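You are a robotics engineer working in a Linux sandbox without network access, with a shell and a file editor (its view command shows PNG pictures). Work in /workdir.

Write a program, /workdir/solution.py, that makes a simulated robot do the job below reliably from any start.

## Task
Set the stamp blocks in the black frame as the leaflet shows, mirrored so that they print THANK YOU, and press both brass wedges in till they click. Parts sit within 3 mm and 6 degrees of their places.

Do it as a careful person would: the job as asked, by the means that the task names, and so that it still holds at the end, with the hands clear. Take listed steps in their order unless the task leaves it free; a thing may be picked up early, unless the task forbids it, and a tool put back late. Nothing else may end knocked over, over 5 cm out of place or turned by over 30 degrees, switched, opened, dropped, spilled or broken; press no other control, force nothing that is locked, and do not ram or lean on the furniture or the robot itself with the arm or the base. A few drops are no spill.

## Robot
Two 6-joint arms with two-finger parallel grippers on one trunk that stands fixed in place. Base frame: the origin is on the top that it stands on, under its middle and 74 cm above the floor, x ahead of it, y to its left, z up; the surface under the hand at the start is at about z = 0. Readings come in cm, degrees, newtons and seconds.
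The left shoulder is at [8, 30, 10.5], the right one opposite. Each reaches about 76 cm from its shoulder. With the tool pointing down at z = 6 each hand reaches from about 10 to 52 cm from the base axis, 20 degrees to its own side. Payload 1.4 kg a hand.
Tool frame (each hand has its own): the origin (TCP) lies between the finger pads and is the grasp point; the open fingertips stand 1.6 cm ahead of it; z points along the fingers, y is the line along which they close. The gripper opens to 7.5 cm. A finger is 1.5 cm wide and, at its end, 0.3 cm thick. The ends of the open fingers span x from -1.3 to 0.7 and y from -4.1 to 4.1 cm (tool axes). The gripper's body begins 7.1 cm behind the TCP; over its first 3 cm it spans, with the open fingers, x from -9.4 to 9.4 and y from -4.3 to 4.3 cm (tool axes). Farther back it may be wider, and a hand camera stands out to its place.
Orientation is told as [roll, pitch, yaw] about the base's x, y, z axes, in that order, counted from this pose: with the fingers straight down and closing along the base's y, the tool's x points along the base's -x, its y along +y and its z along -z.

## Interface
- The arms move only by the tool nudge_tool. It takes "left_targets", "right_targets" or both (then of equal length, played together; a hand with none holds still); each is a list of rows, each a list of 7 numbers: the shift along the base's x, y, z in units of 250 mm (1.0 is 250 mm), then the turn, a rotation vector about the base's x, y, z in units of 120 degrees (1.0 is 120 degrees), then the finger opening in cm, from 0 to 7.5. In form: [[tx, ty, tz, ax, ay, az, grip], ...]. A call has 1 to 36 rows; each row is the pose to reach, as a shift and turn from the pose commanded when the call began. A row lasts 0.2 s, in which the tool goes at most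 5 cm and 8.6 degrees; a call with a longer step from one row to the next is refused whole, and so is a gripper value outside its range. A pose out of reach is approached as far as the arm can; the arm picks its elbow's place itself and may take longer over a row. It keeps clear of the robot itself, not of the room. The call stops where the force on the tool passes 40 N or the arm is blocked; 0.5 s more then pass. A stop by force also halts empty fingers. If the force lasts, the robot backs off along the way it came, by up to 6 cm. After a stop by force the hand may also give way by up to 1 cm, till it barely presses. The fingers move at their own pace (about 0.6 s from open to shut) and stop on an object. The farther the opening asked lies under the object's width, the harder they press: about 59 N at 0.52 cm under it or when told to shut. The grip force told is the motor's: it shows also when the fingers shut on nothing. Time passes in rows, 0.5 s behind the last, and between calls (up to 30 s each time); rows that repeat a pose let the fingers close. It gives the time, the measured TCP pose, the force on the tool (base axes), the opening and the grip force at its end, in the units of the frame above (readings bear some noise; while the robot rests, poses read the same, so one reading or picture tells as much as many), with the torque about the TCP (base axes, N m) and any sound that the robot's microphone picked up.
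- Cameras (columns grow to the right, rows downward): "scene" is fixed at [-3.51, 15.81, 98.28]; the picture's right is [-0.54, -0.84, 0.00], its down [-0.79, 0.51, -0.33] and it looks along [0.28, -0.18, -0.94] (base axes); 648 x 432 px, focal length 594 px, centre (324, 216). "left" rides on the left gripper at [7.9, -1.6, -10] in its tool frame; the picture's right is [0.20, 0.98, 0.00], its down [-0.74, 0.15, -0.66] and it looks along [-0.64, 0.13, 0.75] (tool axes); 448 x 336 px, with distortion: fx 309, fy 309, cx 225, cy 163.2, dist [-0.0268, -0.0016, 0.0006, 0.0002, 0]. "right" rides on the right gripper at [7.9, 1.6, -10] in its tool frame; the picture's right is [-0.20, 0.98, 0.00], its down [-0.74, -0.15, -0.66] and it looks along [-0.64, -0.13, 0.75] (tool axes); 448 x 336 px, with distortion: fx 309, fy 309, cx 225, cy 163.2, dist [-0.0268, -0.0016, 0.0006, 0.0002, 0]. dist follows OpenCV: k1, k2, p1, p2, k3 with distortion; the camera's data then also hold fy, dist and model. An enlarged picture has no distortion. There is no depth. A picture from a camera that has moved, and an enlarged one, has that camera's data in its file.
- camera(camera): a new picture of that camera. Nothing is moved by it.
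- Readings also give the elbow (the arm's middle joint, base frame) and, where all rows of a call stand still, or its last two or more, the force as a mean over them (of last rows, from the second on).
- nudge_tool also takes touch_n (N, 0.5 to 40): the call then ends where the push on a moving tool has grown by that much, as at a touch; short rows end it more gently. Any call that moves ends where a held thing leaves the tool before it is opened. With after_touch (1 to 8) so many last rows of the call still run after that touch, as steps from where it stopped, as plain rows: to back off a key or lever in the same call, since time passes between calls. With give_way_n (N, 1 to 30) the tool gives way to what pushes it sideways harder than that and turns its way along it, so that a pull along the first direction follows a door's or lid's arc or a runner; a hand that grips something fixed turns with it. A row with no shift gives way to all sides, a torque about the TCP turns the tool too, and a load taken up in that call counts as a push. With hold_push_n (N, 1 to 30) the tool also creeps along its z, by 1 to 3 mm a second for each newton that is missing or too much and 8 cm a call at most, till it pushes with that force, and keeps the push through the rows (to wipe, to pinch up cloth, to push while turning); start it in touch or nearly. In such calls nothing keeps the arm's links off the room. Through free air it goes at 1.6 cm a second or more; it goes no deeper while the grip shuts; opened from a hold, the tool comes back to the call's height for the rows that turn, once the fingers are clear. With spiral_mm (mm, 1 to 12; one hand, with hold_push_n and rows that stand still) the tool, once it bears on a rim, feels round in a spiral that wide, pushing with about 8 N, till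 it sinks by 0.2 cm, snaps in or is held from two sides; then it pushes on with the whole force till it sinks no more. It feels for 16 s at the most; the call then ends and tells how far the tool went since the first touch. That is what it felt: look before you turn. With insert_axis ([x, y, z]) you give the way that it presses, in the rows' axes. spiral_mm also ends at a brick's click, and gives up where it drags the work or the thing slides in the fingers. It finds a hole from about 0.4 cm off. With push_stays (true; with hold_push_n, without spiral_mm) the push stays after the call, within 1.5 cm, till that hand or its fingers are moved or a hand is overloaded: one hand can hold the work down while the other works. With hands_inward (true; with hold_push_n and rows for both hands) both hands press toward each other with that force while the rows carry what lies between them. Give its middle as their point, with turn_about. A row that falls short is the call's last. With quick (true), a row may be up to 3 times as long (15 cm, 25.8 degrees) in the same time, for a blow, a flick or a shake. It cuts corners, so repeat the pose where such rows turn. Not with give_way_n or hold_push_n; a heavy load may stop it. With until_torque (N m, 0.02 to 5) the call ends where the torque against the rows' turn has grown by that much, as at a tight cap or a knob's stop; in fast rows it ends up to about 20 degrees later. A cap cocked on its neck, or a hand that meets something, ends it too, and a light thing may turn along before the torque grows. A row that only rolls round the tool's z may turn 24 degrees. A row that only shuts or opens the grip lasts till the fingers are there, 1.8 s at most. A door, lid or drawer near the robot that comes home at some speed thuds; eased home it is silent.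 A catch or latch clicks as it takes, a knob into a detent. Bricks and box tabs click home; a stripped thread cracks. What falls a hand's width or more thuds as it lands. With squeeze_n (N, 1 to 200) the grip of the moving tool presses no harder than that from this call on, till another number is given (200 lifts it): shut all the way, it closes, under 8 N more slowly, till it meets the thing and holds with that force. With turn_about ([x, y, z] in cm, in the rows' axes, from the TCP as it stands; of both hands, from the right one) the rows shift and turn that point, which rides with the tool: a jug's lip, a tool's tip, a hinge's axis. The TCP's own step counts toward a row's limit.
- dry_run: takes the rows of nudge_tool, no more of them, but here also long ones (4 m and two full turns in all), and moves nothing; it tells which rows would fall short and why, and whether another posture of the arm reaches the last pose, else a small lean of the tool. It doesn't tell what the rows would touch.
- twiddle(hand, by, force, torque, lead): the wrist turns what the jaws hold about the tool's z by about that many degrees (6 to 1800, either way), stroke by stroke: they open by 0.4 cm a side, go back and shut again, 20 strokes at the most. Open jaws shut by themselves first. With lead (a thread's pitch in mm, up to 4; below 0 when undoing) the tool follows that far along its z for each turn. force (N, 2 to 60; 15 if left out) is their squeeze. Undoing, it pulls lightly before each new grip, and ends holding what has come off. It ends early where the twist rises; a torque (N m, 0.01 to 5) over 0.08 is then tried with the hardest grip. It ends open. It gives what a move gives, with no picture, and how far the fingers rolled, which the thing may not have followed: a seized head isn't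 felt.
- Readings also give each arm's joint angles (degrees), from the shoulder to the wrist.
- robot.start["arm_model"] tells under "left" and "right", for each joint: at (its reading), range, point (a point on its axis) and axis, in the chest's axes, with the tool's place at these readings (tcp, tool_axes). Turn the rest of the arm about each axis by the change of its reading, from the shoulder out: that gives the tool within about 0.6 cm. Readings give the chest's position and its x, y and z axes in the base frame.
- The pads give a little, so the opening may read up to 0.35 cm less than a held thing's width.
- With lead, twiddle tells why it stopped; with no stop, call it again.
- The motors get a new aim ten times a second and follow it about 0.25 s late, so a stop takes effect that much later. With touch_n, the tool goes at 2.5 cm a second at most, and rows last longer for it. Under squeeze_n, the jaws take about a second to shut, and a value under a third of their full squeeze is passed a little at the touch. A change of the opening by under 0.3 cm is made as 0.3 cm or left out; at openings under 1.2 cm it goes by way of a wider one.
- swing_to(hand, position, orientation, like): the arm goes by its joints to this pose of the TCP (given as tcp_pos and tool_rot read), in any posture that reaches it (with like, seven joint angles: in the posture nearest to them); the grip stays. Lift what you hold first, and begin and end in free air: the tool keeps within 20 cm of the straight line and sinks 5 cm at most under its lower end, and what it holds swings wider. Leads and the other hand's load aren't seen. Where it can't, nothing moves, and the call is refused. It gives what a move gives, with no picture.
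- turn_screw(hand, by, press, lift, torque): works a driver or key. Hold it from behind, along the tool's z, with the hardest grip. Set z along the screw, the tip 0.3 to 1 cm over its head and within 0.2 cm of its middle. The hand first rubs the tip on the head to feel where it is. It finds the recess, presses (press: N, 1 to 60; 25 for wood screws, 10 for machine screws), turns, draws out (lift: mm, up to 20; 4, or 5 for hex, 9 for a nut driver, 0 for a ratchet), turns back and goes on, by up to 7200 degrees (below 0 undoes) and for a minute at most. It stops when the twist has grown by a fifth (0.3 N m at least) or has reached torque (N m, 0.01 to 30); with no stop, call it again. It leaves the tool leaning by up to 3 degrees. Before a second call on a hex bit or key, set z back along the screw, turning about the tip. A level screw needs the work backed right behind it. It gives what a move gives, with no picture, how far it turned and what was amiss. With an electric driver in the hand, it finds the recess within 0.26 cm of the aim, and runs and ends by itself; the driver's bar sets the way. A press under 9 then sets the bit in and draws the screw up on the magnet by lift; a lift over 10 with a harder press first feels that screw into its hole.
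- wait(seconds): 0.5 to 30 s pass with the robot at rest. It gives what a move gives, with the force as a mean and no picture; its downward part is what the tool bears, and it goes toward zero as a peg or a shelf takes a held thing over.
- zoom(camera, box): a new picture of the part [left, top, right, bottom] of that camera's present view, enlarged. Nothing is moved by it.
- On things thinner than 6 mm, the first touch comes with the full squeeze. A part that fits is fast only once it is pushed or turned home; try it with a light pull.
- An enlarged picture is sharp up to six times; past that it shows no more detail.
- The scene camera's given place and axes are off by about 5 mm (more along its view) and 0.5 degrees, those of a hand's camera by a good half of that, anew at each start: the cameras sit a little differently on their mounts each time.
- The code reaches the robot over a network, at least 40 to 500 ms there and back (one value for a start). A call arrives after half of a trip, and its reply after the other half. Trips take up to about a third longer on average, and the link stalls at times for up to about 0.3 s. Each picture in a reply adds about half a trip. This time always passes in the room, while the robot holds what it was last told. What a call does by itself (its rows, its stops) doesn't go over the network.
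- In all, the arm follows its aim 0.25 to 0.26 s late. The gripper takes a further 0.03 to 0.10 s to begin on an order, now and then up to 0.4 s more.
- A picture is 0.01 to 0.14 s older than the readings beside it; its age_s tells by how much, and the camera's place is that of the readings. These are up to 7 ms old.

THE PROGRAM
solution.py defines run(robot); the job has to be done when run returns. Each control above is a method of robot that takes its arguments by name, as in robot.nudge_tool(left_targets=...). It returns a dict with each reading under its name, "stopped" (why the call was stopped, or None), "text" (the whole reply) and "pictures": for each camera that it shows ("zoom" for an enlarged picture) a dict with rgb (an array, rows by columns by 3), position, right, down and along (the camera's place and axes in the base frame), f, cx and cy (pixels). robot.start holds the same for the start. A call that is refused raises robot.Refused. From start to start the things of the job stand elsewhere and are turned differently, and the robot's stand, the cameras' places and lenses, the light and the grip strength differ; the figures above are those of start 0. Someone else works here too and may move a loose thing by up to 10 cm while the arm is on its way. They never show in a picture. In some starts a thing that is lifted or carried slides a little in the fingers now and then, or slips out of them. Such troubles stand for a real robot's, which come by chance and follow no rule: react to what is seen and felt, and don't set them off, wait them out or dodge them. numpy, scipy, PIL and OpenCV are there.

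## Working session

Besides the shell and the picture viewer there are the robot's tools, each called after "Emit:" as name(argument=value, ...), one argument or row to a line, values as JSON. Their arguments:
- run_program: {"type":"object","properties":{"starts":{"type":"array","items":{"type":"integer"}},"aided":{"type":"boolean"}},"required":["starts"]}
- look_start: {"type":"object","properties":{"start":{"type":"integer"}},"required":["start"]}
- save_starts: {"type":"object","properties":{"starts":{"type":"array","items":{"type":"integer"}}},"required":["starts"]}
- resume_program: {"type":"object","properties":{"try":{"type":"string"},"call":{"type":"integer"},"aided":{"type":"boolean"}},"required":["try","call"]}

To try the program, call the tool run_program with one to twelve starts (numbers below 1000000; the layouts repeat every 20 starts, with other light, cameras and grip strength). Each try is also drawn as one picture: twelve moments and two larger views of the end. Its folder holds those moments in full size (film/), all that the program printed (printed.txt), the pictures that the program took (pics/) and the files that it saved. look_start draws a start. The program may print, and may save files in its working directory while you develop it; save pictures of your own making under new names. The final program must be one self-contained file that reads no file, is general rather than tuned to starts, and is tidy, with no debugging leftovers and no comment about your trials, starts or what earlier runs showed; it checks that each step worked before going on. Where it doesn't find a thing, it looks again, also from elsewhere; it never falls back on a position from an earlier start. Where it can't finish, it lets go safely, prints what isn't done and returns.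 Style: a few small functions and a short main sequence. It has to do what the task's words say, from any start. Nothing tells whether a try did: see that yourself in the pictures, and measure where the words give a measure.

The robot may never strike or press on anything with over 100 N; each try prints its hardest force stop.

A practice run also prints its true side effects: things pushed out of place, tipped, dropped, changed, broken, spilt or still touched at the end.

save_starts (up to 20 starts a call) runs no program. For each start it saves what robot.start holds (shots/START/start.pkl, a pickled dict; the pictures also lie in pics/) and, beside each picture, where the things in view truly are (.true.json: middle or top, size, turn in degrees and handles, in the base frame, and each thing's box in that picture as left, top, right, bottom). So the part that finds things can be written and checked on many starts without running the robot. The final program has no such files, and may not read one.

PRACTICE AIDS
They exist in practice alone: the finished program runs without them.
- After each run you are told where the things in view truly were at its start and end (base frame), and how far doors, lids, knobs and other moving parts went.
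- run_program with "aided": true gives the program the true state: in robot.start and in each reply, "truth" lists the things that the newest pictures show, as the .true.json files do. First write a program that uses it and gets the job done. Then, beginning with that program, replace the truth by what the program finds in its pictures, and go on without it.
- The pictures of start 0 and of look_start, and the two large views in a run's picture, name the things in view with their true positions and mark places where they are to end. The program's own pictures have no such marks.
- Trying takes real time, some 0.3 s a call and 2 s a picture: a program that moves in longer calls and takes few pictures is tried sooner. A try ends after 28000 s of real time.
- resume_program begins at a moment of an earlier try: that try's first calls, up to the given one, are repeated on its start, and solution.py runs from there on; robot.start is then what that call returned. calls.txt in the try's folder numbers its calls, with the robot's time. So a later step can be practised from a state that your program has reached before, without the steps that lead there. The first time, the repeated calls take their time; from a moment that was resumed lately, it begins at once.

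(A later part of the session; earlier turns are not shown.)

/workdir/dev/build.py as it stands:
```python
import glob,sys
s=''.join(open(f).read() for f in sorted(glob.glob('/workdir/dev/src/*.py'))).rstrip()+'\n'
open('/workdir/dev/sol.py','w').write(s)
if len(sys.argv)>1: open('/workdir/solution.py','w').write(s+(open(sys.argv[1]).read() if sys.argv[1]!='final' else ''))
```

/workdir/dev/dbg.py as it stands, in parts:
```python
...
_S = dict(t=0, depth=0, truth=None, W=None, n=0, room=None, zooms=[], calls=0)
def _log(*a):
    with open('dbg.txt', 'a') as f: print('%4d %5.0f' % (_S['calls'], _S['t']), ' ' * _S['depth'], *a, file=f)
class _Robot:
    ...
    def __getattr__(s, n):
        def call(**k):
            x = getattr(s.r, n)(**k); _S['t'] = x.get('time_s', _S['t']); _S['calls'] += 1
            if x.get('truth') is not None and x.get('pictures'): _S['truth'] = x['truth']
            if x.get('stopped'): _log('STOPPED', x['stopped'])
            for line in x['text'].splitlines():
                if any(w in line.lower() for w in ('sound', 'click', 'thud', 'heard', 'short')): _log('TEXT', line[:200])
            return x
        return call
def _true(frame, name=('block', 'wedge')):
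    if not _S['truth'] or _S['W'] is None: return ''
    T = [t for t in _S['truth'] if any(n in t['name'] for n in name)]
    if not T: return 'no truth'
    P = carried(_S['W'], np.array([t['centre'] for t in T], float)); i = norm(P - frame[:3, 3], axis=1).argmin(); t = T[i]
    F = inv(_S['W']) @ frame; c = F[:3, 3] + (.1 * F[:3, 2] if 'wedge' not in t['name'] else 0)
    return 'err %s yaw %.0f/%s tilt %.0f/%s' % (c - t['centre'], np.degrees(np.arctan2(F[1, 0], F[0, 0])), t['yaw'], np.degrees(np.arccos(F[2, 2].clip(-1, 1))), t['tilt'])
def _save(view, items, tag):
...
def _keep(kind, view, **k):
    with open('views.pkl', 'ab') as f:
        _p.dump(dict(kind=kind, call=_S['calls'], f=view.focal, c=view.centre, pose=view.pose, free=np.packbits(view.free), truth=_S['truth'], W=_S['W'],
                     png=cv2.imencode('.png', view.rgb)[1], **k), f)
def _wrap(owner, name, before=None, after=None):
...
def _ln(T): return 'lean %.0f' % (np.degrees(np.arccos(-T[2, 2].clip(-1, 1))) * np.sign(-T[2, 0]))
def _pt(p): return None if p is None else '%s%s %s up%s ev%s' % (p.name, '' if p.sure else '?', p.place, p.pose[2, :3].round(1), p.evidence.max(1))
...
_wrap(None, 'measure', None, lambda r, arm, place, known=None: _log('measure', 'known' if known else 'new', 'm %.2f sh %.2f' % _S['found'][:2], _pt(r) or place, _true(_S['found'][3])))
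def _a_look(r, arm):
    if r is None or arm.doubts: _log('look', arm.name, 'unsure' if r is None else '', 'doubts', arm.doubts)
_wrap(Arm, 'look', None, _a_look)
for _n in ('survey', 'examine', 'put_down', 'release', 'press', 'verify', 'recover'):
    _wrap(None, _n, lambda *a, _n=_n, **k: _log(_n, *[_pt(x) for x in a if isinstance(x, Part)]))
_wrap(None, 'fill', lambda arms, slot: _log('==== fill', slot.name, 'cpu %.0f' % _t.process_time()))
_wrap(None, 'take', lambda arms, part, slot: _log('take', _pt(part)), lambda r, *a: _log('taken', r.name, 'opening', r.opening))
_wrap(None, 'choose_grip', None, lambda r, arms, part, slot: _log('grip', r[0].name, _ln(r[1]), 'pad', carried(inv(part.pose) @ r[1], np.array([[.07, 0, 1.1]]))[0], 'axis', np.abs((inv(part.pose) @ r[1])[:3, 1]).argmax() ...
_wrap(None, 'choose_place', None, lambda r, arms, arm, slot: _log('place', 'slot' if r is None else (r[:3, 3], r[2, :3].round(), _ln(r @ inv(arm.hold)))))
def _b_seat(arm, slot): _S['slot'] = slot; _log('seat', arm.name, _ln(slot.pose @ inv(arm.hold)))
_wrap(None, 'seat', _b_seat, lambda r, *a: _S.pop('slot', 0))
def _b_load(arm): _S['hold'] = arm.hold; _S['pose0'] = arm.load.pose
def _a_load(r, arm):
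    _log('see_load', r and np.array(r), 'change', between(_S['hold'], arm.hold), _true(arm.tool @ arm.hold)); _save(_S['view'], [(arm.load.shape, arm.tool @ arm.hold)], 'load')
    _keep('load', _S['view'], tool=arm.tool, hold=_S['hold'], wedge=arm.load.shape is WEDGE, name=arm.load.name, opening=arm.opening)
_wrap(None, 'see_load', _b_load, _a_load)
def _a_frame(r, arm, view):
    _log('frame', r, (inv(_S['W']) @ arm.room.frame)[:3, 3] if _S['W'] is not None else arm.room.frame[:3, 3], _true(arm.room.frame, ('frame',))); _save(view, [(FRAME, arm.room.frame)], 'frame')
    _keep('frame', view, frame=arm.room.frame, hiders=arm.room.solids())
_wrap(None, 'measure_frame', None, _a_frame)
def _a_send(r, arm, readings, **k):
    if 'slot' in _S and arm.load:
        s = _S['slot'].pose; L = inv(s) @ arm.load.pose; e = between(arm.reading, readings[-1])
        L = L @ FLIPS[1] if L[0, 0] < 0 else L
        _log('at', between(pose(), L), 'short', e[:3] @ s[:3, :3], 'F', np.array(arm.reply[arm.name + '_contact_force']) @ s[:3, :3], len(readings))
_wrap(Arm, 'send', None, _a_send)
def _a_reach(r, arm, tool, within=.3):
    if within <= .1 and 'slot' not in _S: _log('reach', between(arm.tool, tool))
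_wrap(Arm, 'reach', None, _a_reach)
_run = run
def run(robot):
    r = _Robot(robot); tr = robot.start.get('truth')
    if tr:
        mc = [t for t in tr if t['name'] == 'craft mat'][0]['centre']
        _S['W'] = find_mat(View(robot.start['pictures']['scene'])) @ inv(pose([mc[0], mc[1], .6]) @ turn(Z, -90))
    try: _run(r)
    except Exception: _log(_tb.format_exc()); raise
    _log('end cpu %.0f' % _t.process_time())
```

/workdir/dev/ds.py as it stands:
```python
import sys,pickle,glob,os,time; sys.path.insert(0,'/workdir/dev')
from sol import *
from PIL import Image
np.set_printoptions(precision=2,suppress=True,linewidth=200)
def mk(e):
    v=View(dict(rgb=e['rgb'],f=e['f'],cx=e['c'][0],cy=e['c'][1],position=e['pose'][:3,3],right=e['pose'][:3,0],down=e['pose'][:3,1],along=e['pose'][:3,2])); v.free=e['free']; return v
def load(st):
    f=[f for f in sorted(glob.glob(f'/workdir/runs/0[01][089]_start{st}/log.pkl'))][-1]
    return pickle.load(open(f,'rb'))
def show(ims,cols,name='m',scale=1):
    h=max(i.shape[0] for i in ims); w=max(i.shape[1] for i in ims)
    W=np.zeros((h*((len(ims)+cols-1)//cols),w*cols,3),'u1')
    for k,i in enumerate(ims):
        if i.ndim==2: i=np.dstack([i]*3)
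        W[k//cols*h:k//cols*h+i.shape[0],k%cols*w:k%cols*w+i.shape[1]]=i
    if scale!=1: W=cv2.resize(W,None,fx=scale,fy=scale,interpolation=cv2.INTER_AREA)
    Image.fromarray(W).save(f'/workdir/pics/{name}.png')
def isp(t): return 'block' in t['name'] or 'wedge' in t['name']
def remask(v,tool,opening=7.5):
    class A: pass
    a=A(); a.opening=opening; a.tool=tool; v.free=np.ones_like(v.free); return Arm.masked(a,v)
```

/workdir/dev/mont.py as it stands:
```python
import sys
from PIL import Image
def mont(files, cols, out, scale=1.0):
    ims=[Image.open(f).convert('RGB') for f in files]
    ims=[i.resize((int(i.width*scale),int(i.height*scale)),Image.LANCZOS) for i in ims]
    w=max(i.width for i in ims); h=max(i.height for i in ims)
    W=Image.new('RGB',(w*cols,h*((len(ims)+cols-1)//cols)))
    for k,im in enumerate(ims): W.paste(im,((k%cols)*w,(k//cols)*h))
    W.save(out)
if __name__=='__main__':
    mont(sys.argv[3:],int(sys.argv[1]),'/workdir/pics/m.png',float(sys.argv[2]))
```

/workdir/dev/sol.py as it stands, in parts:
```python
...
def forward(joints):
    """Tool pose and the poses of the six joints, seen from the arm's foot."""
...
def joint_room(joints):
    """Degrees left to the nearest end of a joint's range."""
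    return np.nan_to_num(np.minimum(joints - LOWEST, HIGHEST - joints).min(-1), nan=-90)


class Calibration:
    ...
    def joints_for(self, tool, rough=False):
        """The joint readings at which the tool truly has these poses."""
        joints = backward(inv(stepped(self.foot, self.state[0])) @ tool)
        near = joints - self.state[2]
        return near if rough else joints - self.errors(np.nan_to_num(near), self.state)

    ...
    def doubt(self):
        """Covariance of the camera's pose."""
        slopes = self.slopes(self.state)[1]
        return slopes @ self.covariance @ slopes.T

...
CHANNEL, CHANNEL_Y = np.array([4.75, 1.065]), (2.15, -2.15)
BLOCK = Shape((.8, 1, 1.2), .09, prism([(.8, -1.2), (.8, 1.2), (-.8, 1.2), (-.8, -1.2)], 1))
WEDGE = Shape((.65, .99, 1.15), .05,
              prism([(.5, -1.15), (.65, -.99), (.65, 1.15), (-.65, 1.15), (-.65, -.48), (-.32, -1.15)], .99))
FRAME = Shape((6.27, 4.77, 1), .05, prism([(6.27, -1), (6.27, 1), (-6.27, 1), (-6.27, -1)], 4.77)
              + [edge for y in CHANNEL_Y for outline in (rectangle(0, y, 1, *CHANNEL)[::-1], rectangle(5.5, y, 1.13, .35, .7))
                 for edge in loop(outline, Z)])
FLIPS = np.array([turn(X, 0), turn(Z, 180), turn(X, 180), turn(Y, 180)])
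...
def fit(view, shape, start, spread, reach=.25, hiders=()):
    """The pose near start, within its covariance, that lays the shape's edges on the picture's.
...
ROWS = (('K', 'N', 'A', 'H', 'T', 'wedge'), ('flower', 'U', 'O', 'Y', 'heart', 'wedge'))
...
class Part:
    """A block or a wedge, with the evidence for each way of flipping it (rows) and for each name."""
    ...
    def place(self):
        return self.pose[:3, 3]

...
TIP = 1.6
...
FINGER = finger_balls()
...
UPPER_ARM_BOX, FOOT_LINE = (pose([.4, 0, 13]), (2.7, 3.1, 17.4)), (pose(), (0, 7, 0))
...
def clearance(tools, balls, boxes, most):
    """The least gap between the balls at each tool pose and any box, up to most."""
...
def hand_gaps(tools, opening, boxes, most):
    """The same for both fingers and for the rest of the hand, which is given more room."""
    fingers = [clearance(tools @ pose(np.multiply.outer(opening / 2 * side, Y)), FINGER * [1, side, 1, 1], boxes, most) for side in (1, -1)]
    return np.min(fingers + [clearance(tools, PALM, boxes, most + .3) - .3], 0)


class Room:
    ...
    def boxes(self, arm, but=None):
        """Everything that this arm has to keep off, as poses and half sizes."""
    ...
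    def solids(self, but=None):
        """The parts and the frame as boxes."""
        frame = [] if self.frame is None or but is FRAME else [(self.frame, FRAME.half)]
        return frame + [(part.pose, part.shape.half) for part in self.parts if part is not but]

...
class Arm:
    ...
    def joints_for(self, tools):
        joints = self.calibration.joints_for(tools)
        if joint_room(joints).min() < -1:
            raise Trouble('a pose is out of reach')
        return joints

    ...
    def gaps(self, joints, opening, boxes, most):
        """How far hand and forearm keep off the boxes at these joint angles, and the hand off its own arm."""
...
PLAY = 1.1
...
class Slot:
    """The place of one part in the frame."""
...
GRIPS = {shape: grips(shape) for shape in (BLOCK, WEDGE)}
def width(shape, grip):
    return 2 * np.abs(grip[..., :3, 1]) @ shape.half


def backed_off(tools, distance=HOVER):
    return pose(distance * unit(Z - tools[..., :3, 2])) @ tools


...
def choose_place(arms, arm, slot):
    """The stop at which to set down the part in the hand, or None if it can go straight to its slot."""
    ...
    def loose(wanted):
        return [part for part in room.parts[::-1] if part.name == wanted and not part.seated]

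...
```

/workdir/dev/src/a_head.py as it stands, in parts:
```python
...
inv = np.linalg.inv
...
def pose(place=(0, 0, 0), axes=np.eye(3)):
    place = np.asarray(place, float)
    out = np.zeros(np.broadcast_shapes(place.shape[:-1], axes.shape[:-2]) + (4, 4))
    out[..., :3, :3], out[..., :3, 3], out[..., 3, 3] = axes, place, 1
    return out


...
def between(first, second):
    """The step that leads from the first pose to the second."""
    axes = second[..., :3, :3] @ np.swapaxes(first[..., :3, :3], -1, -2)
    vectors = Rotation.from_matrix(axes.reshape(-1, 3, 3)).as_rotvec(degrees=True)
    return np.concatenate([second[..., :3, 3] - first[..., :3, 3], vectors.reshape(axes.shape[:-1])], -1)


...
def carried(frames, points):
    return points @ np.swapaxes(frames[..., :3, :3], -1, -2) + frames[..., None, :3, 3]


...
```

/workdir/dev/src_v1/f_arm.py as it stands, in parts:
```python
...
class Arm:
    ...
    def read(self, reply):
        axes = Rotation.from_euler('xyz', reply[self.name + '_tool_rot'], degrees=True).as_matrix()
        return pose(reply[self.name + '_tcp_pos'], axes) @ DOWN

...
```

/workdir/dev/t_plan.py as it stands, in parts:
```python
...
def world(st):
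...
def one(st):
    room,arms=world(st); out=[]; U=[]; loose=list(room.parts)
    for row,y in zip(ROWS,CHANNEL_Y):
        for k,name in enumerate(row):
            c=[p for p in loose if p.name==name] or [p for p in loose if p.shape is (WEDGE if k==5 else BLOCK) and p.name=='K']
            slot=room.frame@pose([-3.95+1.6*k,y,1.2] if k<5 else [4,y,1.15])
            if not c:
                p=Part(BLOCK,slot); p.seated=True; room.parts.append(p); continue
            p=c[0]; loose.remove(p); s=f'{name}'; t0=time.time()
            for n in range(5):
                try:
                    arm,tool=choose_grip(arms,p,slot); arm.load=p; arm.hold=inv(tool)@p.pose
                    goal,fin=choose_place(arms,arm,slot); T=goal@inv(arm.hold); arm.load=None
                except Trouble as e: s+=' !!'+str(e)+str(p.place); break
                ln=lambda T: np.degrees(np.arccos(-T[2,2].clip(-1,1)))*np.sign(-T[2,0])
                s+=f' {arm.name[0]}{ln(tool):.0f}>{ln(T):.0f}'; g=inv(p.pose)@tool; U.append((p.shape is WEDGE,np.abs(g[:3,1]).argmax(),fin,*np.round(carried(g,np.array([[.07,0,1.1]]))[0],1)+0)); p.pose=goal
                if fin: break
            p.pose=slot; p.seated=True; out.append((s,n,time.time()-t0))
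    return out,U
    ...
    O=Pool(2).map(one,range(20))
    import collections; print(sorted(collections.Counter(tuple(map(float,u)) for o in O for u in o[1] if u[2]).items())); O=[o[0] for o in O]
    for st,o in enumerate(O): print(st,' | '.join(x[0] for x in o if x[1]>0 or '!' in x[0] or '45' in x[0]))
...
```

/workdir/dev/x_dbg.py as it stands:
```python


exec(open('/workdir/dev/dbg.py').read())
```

```bash
cd /workdir; python3 - <<'E'
s=open('dev/dbg.py').read()
s=s.replace("""            for line in x['text'].splitlines():
                if any(w in line.lower() for w in ('sound', 'click', 'thud', 'heard', 'short')): _log('TEXT', line[:200])
""","""            if n == 'nudge_tool':
                _S['reply'] = x
                for line in x['text'].splitlines():
                    if line and not line.startswith(('left_', 'right_', 'chest', 'time_s', 'left joints', 'right joints', 'truth', 'stopped')): _log('TEXT', line[:300])
""")
a=s.index("def _a_look(")
s=s[:a]+'''def _a_look(r, arm):
    d = np.trace(arm.calibration.doubt()[:3, :3]) ** .5
    if d > .5 or arm.doubts: _log('look', arm.name, 'doubt %.2f' % d, 'doubts', arm.doubts)
_wrap(Arm, 'look', None, _a_look)
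for _n in ('survey', 'examine', 'put_down', 'clear_away', 'inspect'):
    _wrap(None, _n, lambda *a, _n=_n, **k: _log(_n, *[_pt(x) for x in a if isinstance(x, Part)]))
_wrap(None, 'keep_trying', lambda arms, step, slot: _log('====', step.__name__, slot.name, 'cpu %.0f' % _t.process_time()))
_wrap(None, 'advance', lambda *a: _S.pop('slot', 0))
_wrap(None, 'take', lambda arms, part, slot: _log('take', _pt(part)), lambda r, *a: _log('taken', r.name, 'opening', r.opening))
_wrap(None, 'choose_grip', None, lambda r, arms, part, slot: _log('grip', r[0].name, _ln(r[1]), 'pad', carried(inv(part.pose) @ r[1], np.array([[.07, 0, 1.1]]))[0], 'axis', np.abs((inv(part.pose) @ r[1])[:3, 1]).argmax(), r[0].calibration.joints_for(r[1]).round()))
_wrap(None, 'choose_place', None, lambda r, arms, arm, slot: _log('place', 'slot' if r is None else (r[:3, 3], r[2, :3].round(), _ln(r @ inv(arm.hold)))))
def _b_seat(arms, arm, slot): _S['slot'] = slot; _log('insert', arm.name, _ln(slot.pose @ inv(arm.hold)))
_wrap(None, 'insert', _b_seat, lambda r, *a: _S.pop('slot', 0))
def _b_press(arms, slot): _S['slot'] = slot; _log('press')
_wrap(None, 'press', _b_press, lambda r, *a: _S.pop('slot', 0))
def _b_check(arm, part, slot): _S['exp'] = part.pose
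def _a_check(r, arm, part, slot):
    if isinstance(r, tuple):
        _log('check', 'sup %.2f sh %.2f miss %.2f' % r[1:], between(pose(), inv(_S['exp']) @ r[0]), _pt(part), 'TRUE', _true(slot.pose)); _save(_S['view'], [(part.shape, r[0])], 'check')
    else: _log('check', _pt(part), 'TRUE', _true(slot.pose))
    _keep('check', _S['view'], expect=_S['exp'], hiders=arm.room.solids(part), wedge=part.shape is WEDGE, name=slot.name)
_wrap(None, 'check_seat', _b_check, _a_check)
def _b_load(arm): _S['hold'] = arm.hold
def _a_load(r, arm):
    _log('see_load', np.array(r) if r else '', 'change', between(_S['hold'], arm.hold), _true(arm.tool @ arm.hold)); _save(_S['view'], [(arm.load.shape, arm.tool @ arm.hold)], 'load')
    _keep('load', _S['view'], tool=arm.tool, hold=_S['hold'], wedge=arm.load.shape is WEDGE, name=arm.load.name, opening=arm.opening)
_wrap(None, 'see_load', _b_load, _a_load)
def _b_frame(arms, arm): _S['frame'] = arm.room.frame
def _a_frame(r, arms, arm):
    view = _S['view']
    _log('frame', 'sup %.2f sh %.2f' % fit(view, FRAME, arm.room.frame, np.diag([.5, .5, .02, .1, .1, 3]) ** 2, .4, arm.room.solids(FRAME))[1:], between(_S['frame'], arm.room.frame)[[0, 1, 5]], _true(arm.room.frame, ('frame',))); _save(view, [(FRAME, arm.room.frame)], 'frame')
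    _keep('frame', view, frame=_S['frame'], hiders=arm.room.solids(FRAME))
_wrap(None, 'measure_frame', _b_frame, _a_frame)
def _a_nudge(r, arm, commands, **k):
    if 'slot' in _S and (arm.retreat is not None or k):
        s = _S['slot'].pose; L = inv(s) @ (arm.load.pose if arm.load else arm.tool @ pose([.07, 0, TIP]))
        L = L @ FLIPS[1] if L[0, 0] < 0 else L
        _log('at' if arm.load else 'tip', between(pose(), L) if arm.load else L[:3, 3], 'F', (np.array(_S['reply'][arm.name + '_contact_force']) @ s[:3, :3]).round(1), len(commands), k or '')
_wrap(Arm, 'nudge', None, _a_nudge)
def _b_reach(arm, tool, within): _S['c0'] = _S['calls']
def _a_reach(r, arm, tool, within):
    if within <= .12 and 'slot' not in _S: _log('reach', _S['calls'] - _S['c0'], between(arm.tool, tool))
_wrap(Arm, 'reach', _b_reach, _a_reach)
'''+s[s.index("_run = run"):]
open('dev/dbg.py','w').write(s)
s=open('dev/t_plan.py').read()
s=s.replace("""    for row,y in zip(ROWS,CHANNEL_Y):
        for k,name in enumerate(row):""","""    for ri,row in enumerate(ROWS):
        for k,name in enumerate(row):""").replace("slot=room.frame@pose([-3.95+1.6*k,y,1.2] if k<5 else [4,y,1.15])","slot=Slot(room,ri,k)").replace("Part(BLOCK,slot)","Part(BLOCK,slot.pose)").replace("p=c[0]; loose.remove(p);","p=c[0]; loose.remove(p); slot.name=p.name;")
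s=s.replace("goal,fin=choose_place(arms,arm,slot);","goal=choose_place(arms,arm,slot); fin=goal is None; goal=slot.pose if fin else goal;").replace("p.pose=slot;","p.pose=slot.pose;")
s=s.replace("import collections; print(sorted(collections.Counter(tuple(map(float,u)) for o in O for u in o[1] if u[2]).items()));","")
s=s.replace("O=[o[0] for o in O]","O=[o[0] for o in O]").replace("\n     O=[o","\n    O=[o")
open('dev/t_plan.py','w').write(s)
E
cd dev; time OMP_NUM_THREADS=1 OPENBLAS_NUM_THREADS=1 python3 t_plan.py
```

```text
{np.float64(0.8): 576, np.float64(0.65): 576}
0 wedge l-0>0 r-37>53 | U l0>0 l0>0 | Y l0>0 l0>0 | heart r-0>0 l-37>53 r15>15 | wedge l-0>0 r-37>53
1 K l15>15 l15>15 | A l15>15 r15>15 | H r45>45 | T l-0>0 r15>15 | wedge l41>-30 r30>30 | Y l0>0 r15>15 | wedge l0>0 r-37>53
2 N l0>0 l0>0 | H !!there is no room for the fingers[12.09 25.99  0.8 ] | wedge !!there is no room for the fingers[13.38 29.83  0.97] | wedge l27>0 r-37>53
3 wedge l45>-45 l0>0 | heart r15>15 l0>0 | wedge l-0>0 r-37>53
4 K r15>15 r-37>53 r15>15 | A l-0>0 r15>15 | H l-0>0 r15>15 | wedge r45>-45 | U l15>15 r15>15 | Y r-38>53 r15>15 | wedge l21>15 r-37>53
5 N r15>15 r15>15 | T l-38>53 r15>15 | wedge l25>-15 l-37>53 r30>30 | O l-0>0 r15>15 | wedge r0>0 r-37>53
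6 N l0>0 l0>0 | H l-0>0 l0>0 | wedge l-30>-30 r-37>53 | heart r45>-45 r15>15 | wedge l-0>0 r-37>53
7 H l-0>0 r15>15 | T l-0>0 r15>15 | wedge l-0>0 r-37>53 | O r-5>15 r15>15 | Y l0>0 r15>15 | heart r-0>0 r15>15 | wedge l-37>53 r30>30
8 A r0>0 r15>15 | wedge l20>0 r-37>53 | Y r-37>53 l0>0
9 A r15>15 l52>-37 l0>0 | wedge l-0>0 r-37>53 l0>0 | U l15>15 l0>0 | wedge l38>-30 l0>0
10 A r0>0 r15>15 | T l0>0 r15>15 | wedge l4>-30 r-37>53 | flower r-38>53 l15>15 | O r0>0 r15>15 | wedge l-0>0 r-37>53
11 N r0>0 r15>15 | T l45>-45 r15>15 | wedge l26>0 r-37>53 | O r-15>-15 r-45>45 r15>15 | Y r-15>-15 r15>15 | heart r0>0 r15>15 | wedge r-0>0 r45>-45
12 K l15>15 r45>-45 r15>15 | N r-0>0 r15>15 | A r15>15 r15>15 | T l-0>0 r15>15 | wedge r15>15 r-37>53 | O r0>0 r15>15 | Y l45>-45 l0>0 | heart r-0>0 r15>15
13 N r15>15 l-37>53 r15>15 | T l-0>0 r15>15 | wedge l48>-38 r30>30 | Y r-0>0 r15>15 | heart r0>0 r15>15 | wedge r-0>0 r-37>53
14 K l0>0 r0>0 | wedge l0>0 r-37>53 | Y r0>0 r15>15 | wedge r45>-45
15 K r-0>0 r15>15 | H l0>0 r15>15 | wedge l0>0 r-37>53 | O r-0>0 r15>15 | heart r-0>0 r15>15 | wedge l0>0 r45>-45
16 K l0>0 l-45>45 | N r15>15 l0>0 | H l-38>53 l0>0 | T l-0>0 l-45>45 l0>0 | wedge l19>-15 r-37>53
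17 T l0>0 r15>15 | wedge l0>0 r-37>53 | U l-0>0 l0>0 | Y r-0>0 r15>15 | heart r-0>0 r15>15 | wedge r0>0 r-37>53
18 A l0>0 l0>0 | wedge l0>0 l-37>53 r30>30 | O l0>0 l0>0 | heart r-0>0 l0>0 | wedge r-0>0 l-37>53 l0>0
19 N r15>15 l0>0 | wedge l0>0 l-37>53 r30>30 | wedge r-40>45
[125  88  12] 1.166310012605455 7.018371105194092
real	2m37.717s
user	4m57.814s
sys	0m8.337s
```

```bash
cd /workdir/dev; cat > t_plan3.py <<'E'
from t_plan import *
room,arms=world(2); arm=arms[0]
print(arm.foot[:3,3]); out=[]
for p in room.parts:
    if p.place[0]<15 and p.place[1]>20:
        print(p.name,p.pose[:3].round(2))
        tools=p.pose@GRIPS[p.shape][0]; lean=np.degrees(np.arccos(-tools[:,2,2].clip(-1,1)))
        J=arm.calibration.joints_for(np.array([tools,backed_off(tools)]),rough=True); jr=joint_room(J).min(0)
        ok=(lean<70)&(jr>0); tools=tools[ok]; j=J[0,ok]; op=width(p.shape,GRIPS[p.shape][0][ok])+PLAY
        g,o=arm.gaps(j,op,room.boxes(arm,p),.5)
        T,K=forward(j+arm.calibration.state[2]); up=hand_gaps(inv(K[:,1])@T,op,[UPPER_ARM_BOX],3)
        F=np.min([clearance(T@pose(np.multiply.outer(op/2*s,Y)),FINGER*[1,s,1,1],[FOOT_LINE],9) for s in (1,-1)],0)-6
        i=np.argsort(-o-99*(g>0))[:10]
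        print(np.c_[lean[ok]*np.sign(-tools[:,2,0]),jr[ok],g,o,up,F,j][i])
        out.append((j[i],op[i]))
pickle.dump(out,open('l2.pkl','wb'))
E
python3 t_plan3.py; cd ..; python3 dev/mont.py 2 1.3 shots/2/pics/000_scene.png shots/2/pics/000_left.png
```

```text
[ 6. 30.  0.]
wedge [[-0.32  0.87  0.38 13.38]
 [ 0.11 -0.37  0.92 29.83]
 [ 0.94  0.33  0.03  0.97]]
[[-33.18   8.77   0.41  -1.32  -1.32   0.66 -15.98   9.07 135.51  69.04   4.62  -4.86]
 [-33.18   8.97   0.35  -1.46  -1.46   0.48 -15.92   8.82 136.    68.79   4.65  -4.91]
 [-33.18  10.23   0.08  -1.74  -1.74   0.08 -15.79   8.96 137.25  67.4    4.72  -5.03]
 [-25.69  10.87   0.48  -2.27  -2.27   0.65 -15.5    0.4  138.92  66.79   4.15  -5.86]
 [-25.69  11.05   0.5   -2.46  -2.46   0.42 -15.41   0.02 139.52  66.56   4.19  -5.94]
 [-25.69  12.17   0.21  -2.76  -2.76   0.07 -15.27   0.1  140.71  65.29   4.26  -6.06]
 [  4.58  15.31   0.38  -2.87  -2.87   0.14  -9.76 -39.66 153.25  62.64   0.3  -12.87]
 [ 19.4   12.88   0.29  -2.94  -2.94  -0.02   0.47 -61.88 157.67  66.58  -6.18 -22.28]
 [  4.58  14.57   0.5   -3.06  -3.06   0.23  -9.85 -39.73 152.44  63.52   0.31 -12.79]
 [-25.24   2.88   0.08  -3.16  -3.09  -3.16 -98.39 -43.16 160.89  74.23  21.52  -9.63]]
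K [[-0.   -0.39 -0.92 12.09]
 [ 0.   -0.92  0.39 25.99]
 [-1.   -0.    0.    0.8 ]]
[[-37.47  11.07   0.01  -1.66  -0.64  -1.66  38.52  -0.32 149.72  65.08 -16.54  23.75]
 [-30.01  10.02   0.1   -1.76  -1.76  -0.78 -26.37   5.8  137.19  67.69  -2.06   2.91]
 [-29.97  10.74   0.06  -1.77  -1.77  -1.71  35.15 -10.63 151.68  65.61 -14.94  28.68]
 [-15.03  11.43   0.39  -2.45  -1.61  -2.45 -77.14 -24.54 151.12  65.89   7.92 -34.91]
 [-15.03  11.58   0.43  -2.5   -1.47  -2.5  -77.61 -24.09 150.87  65.74   7.82 -34.45]
 [-15.03  12.56   0.06  -2.77  -1.92  -2.77 -76.76 -24.33 152.19  64.55   8.01 -35.29]
 [  0.03   7.13   0.25  -3.02  -3.02  -1.87   0.62 -45.79 154.8   71.79   0.04  66.56]
 [  0.03   7.13   0.25  -3.02  -3.02  -1.87   0.62 -45.79 154.8   71.79   0.04  66.56]
 [ 29.99   7.42   0.12  -3.14  -3.14  -1.45 -50.14 -78.79 160.05  72.18  12.73  24.38]
 [ 15.03   2.19   0.43  -3.19  -3.19  -1.99 -36.86 -45.84 153.55  76.66  14.09 104.48]]
```

View /workdir/pics/m.png

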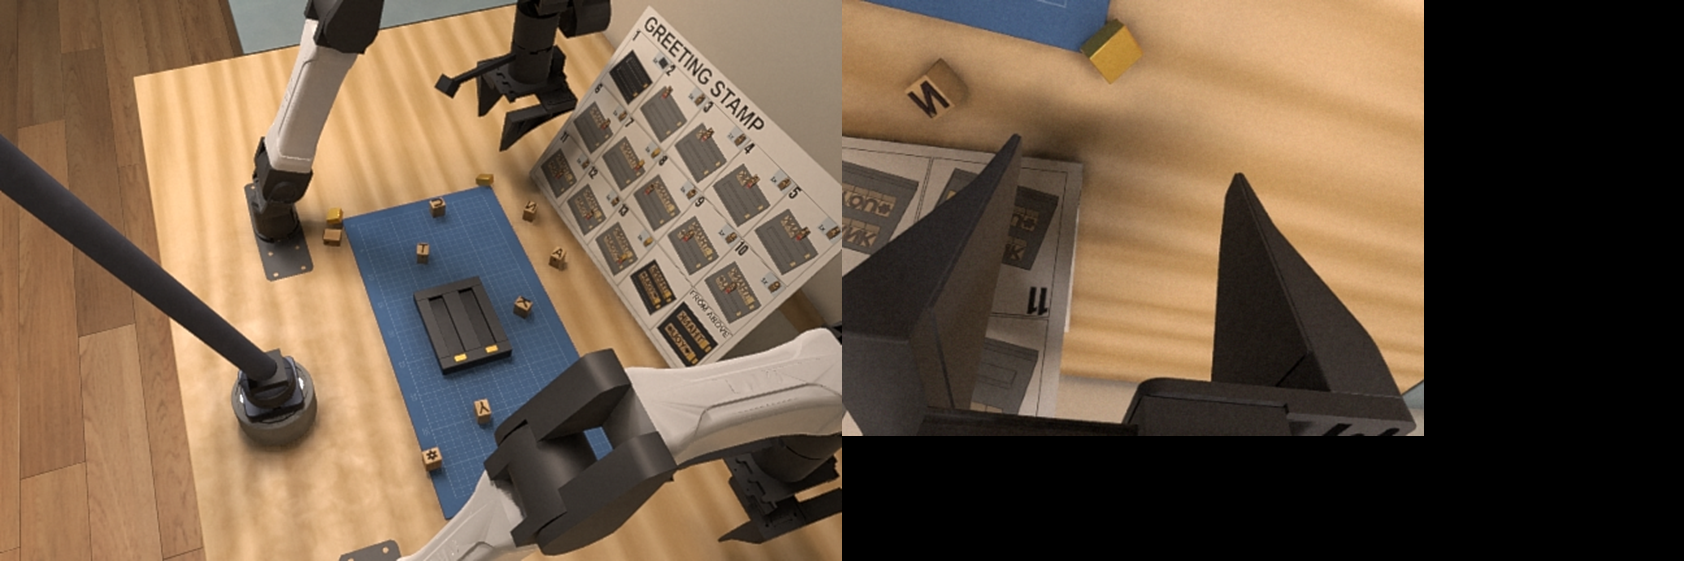

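```bash
cd /workdir
python3 dev/build.py dev/x_dbg.py; python3 -m pyflakes solution.py 2>/dev/null | head
```

```text
(no output)
```

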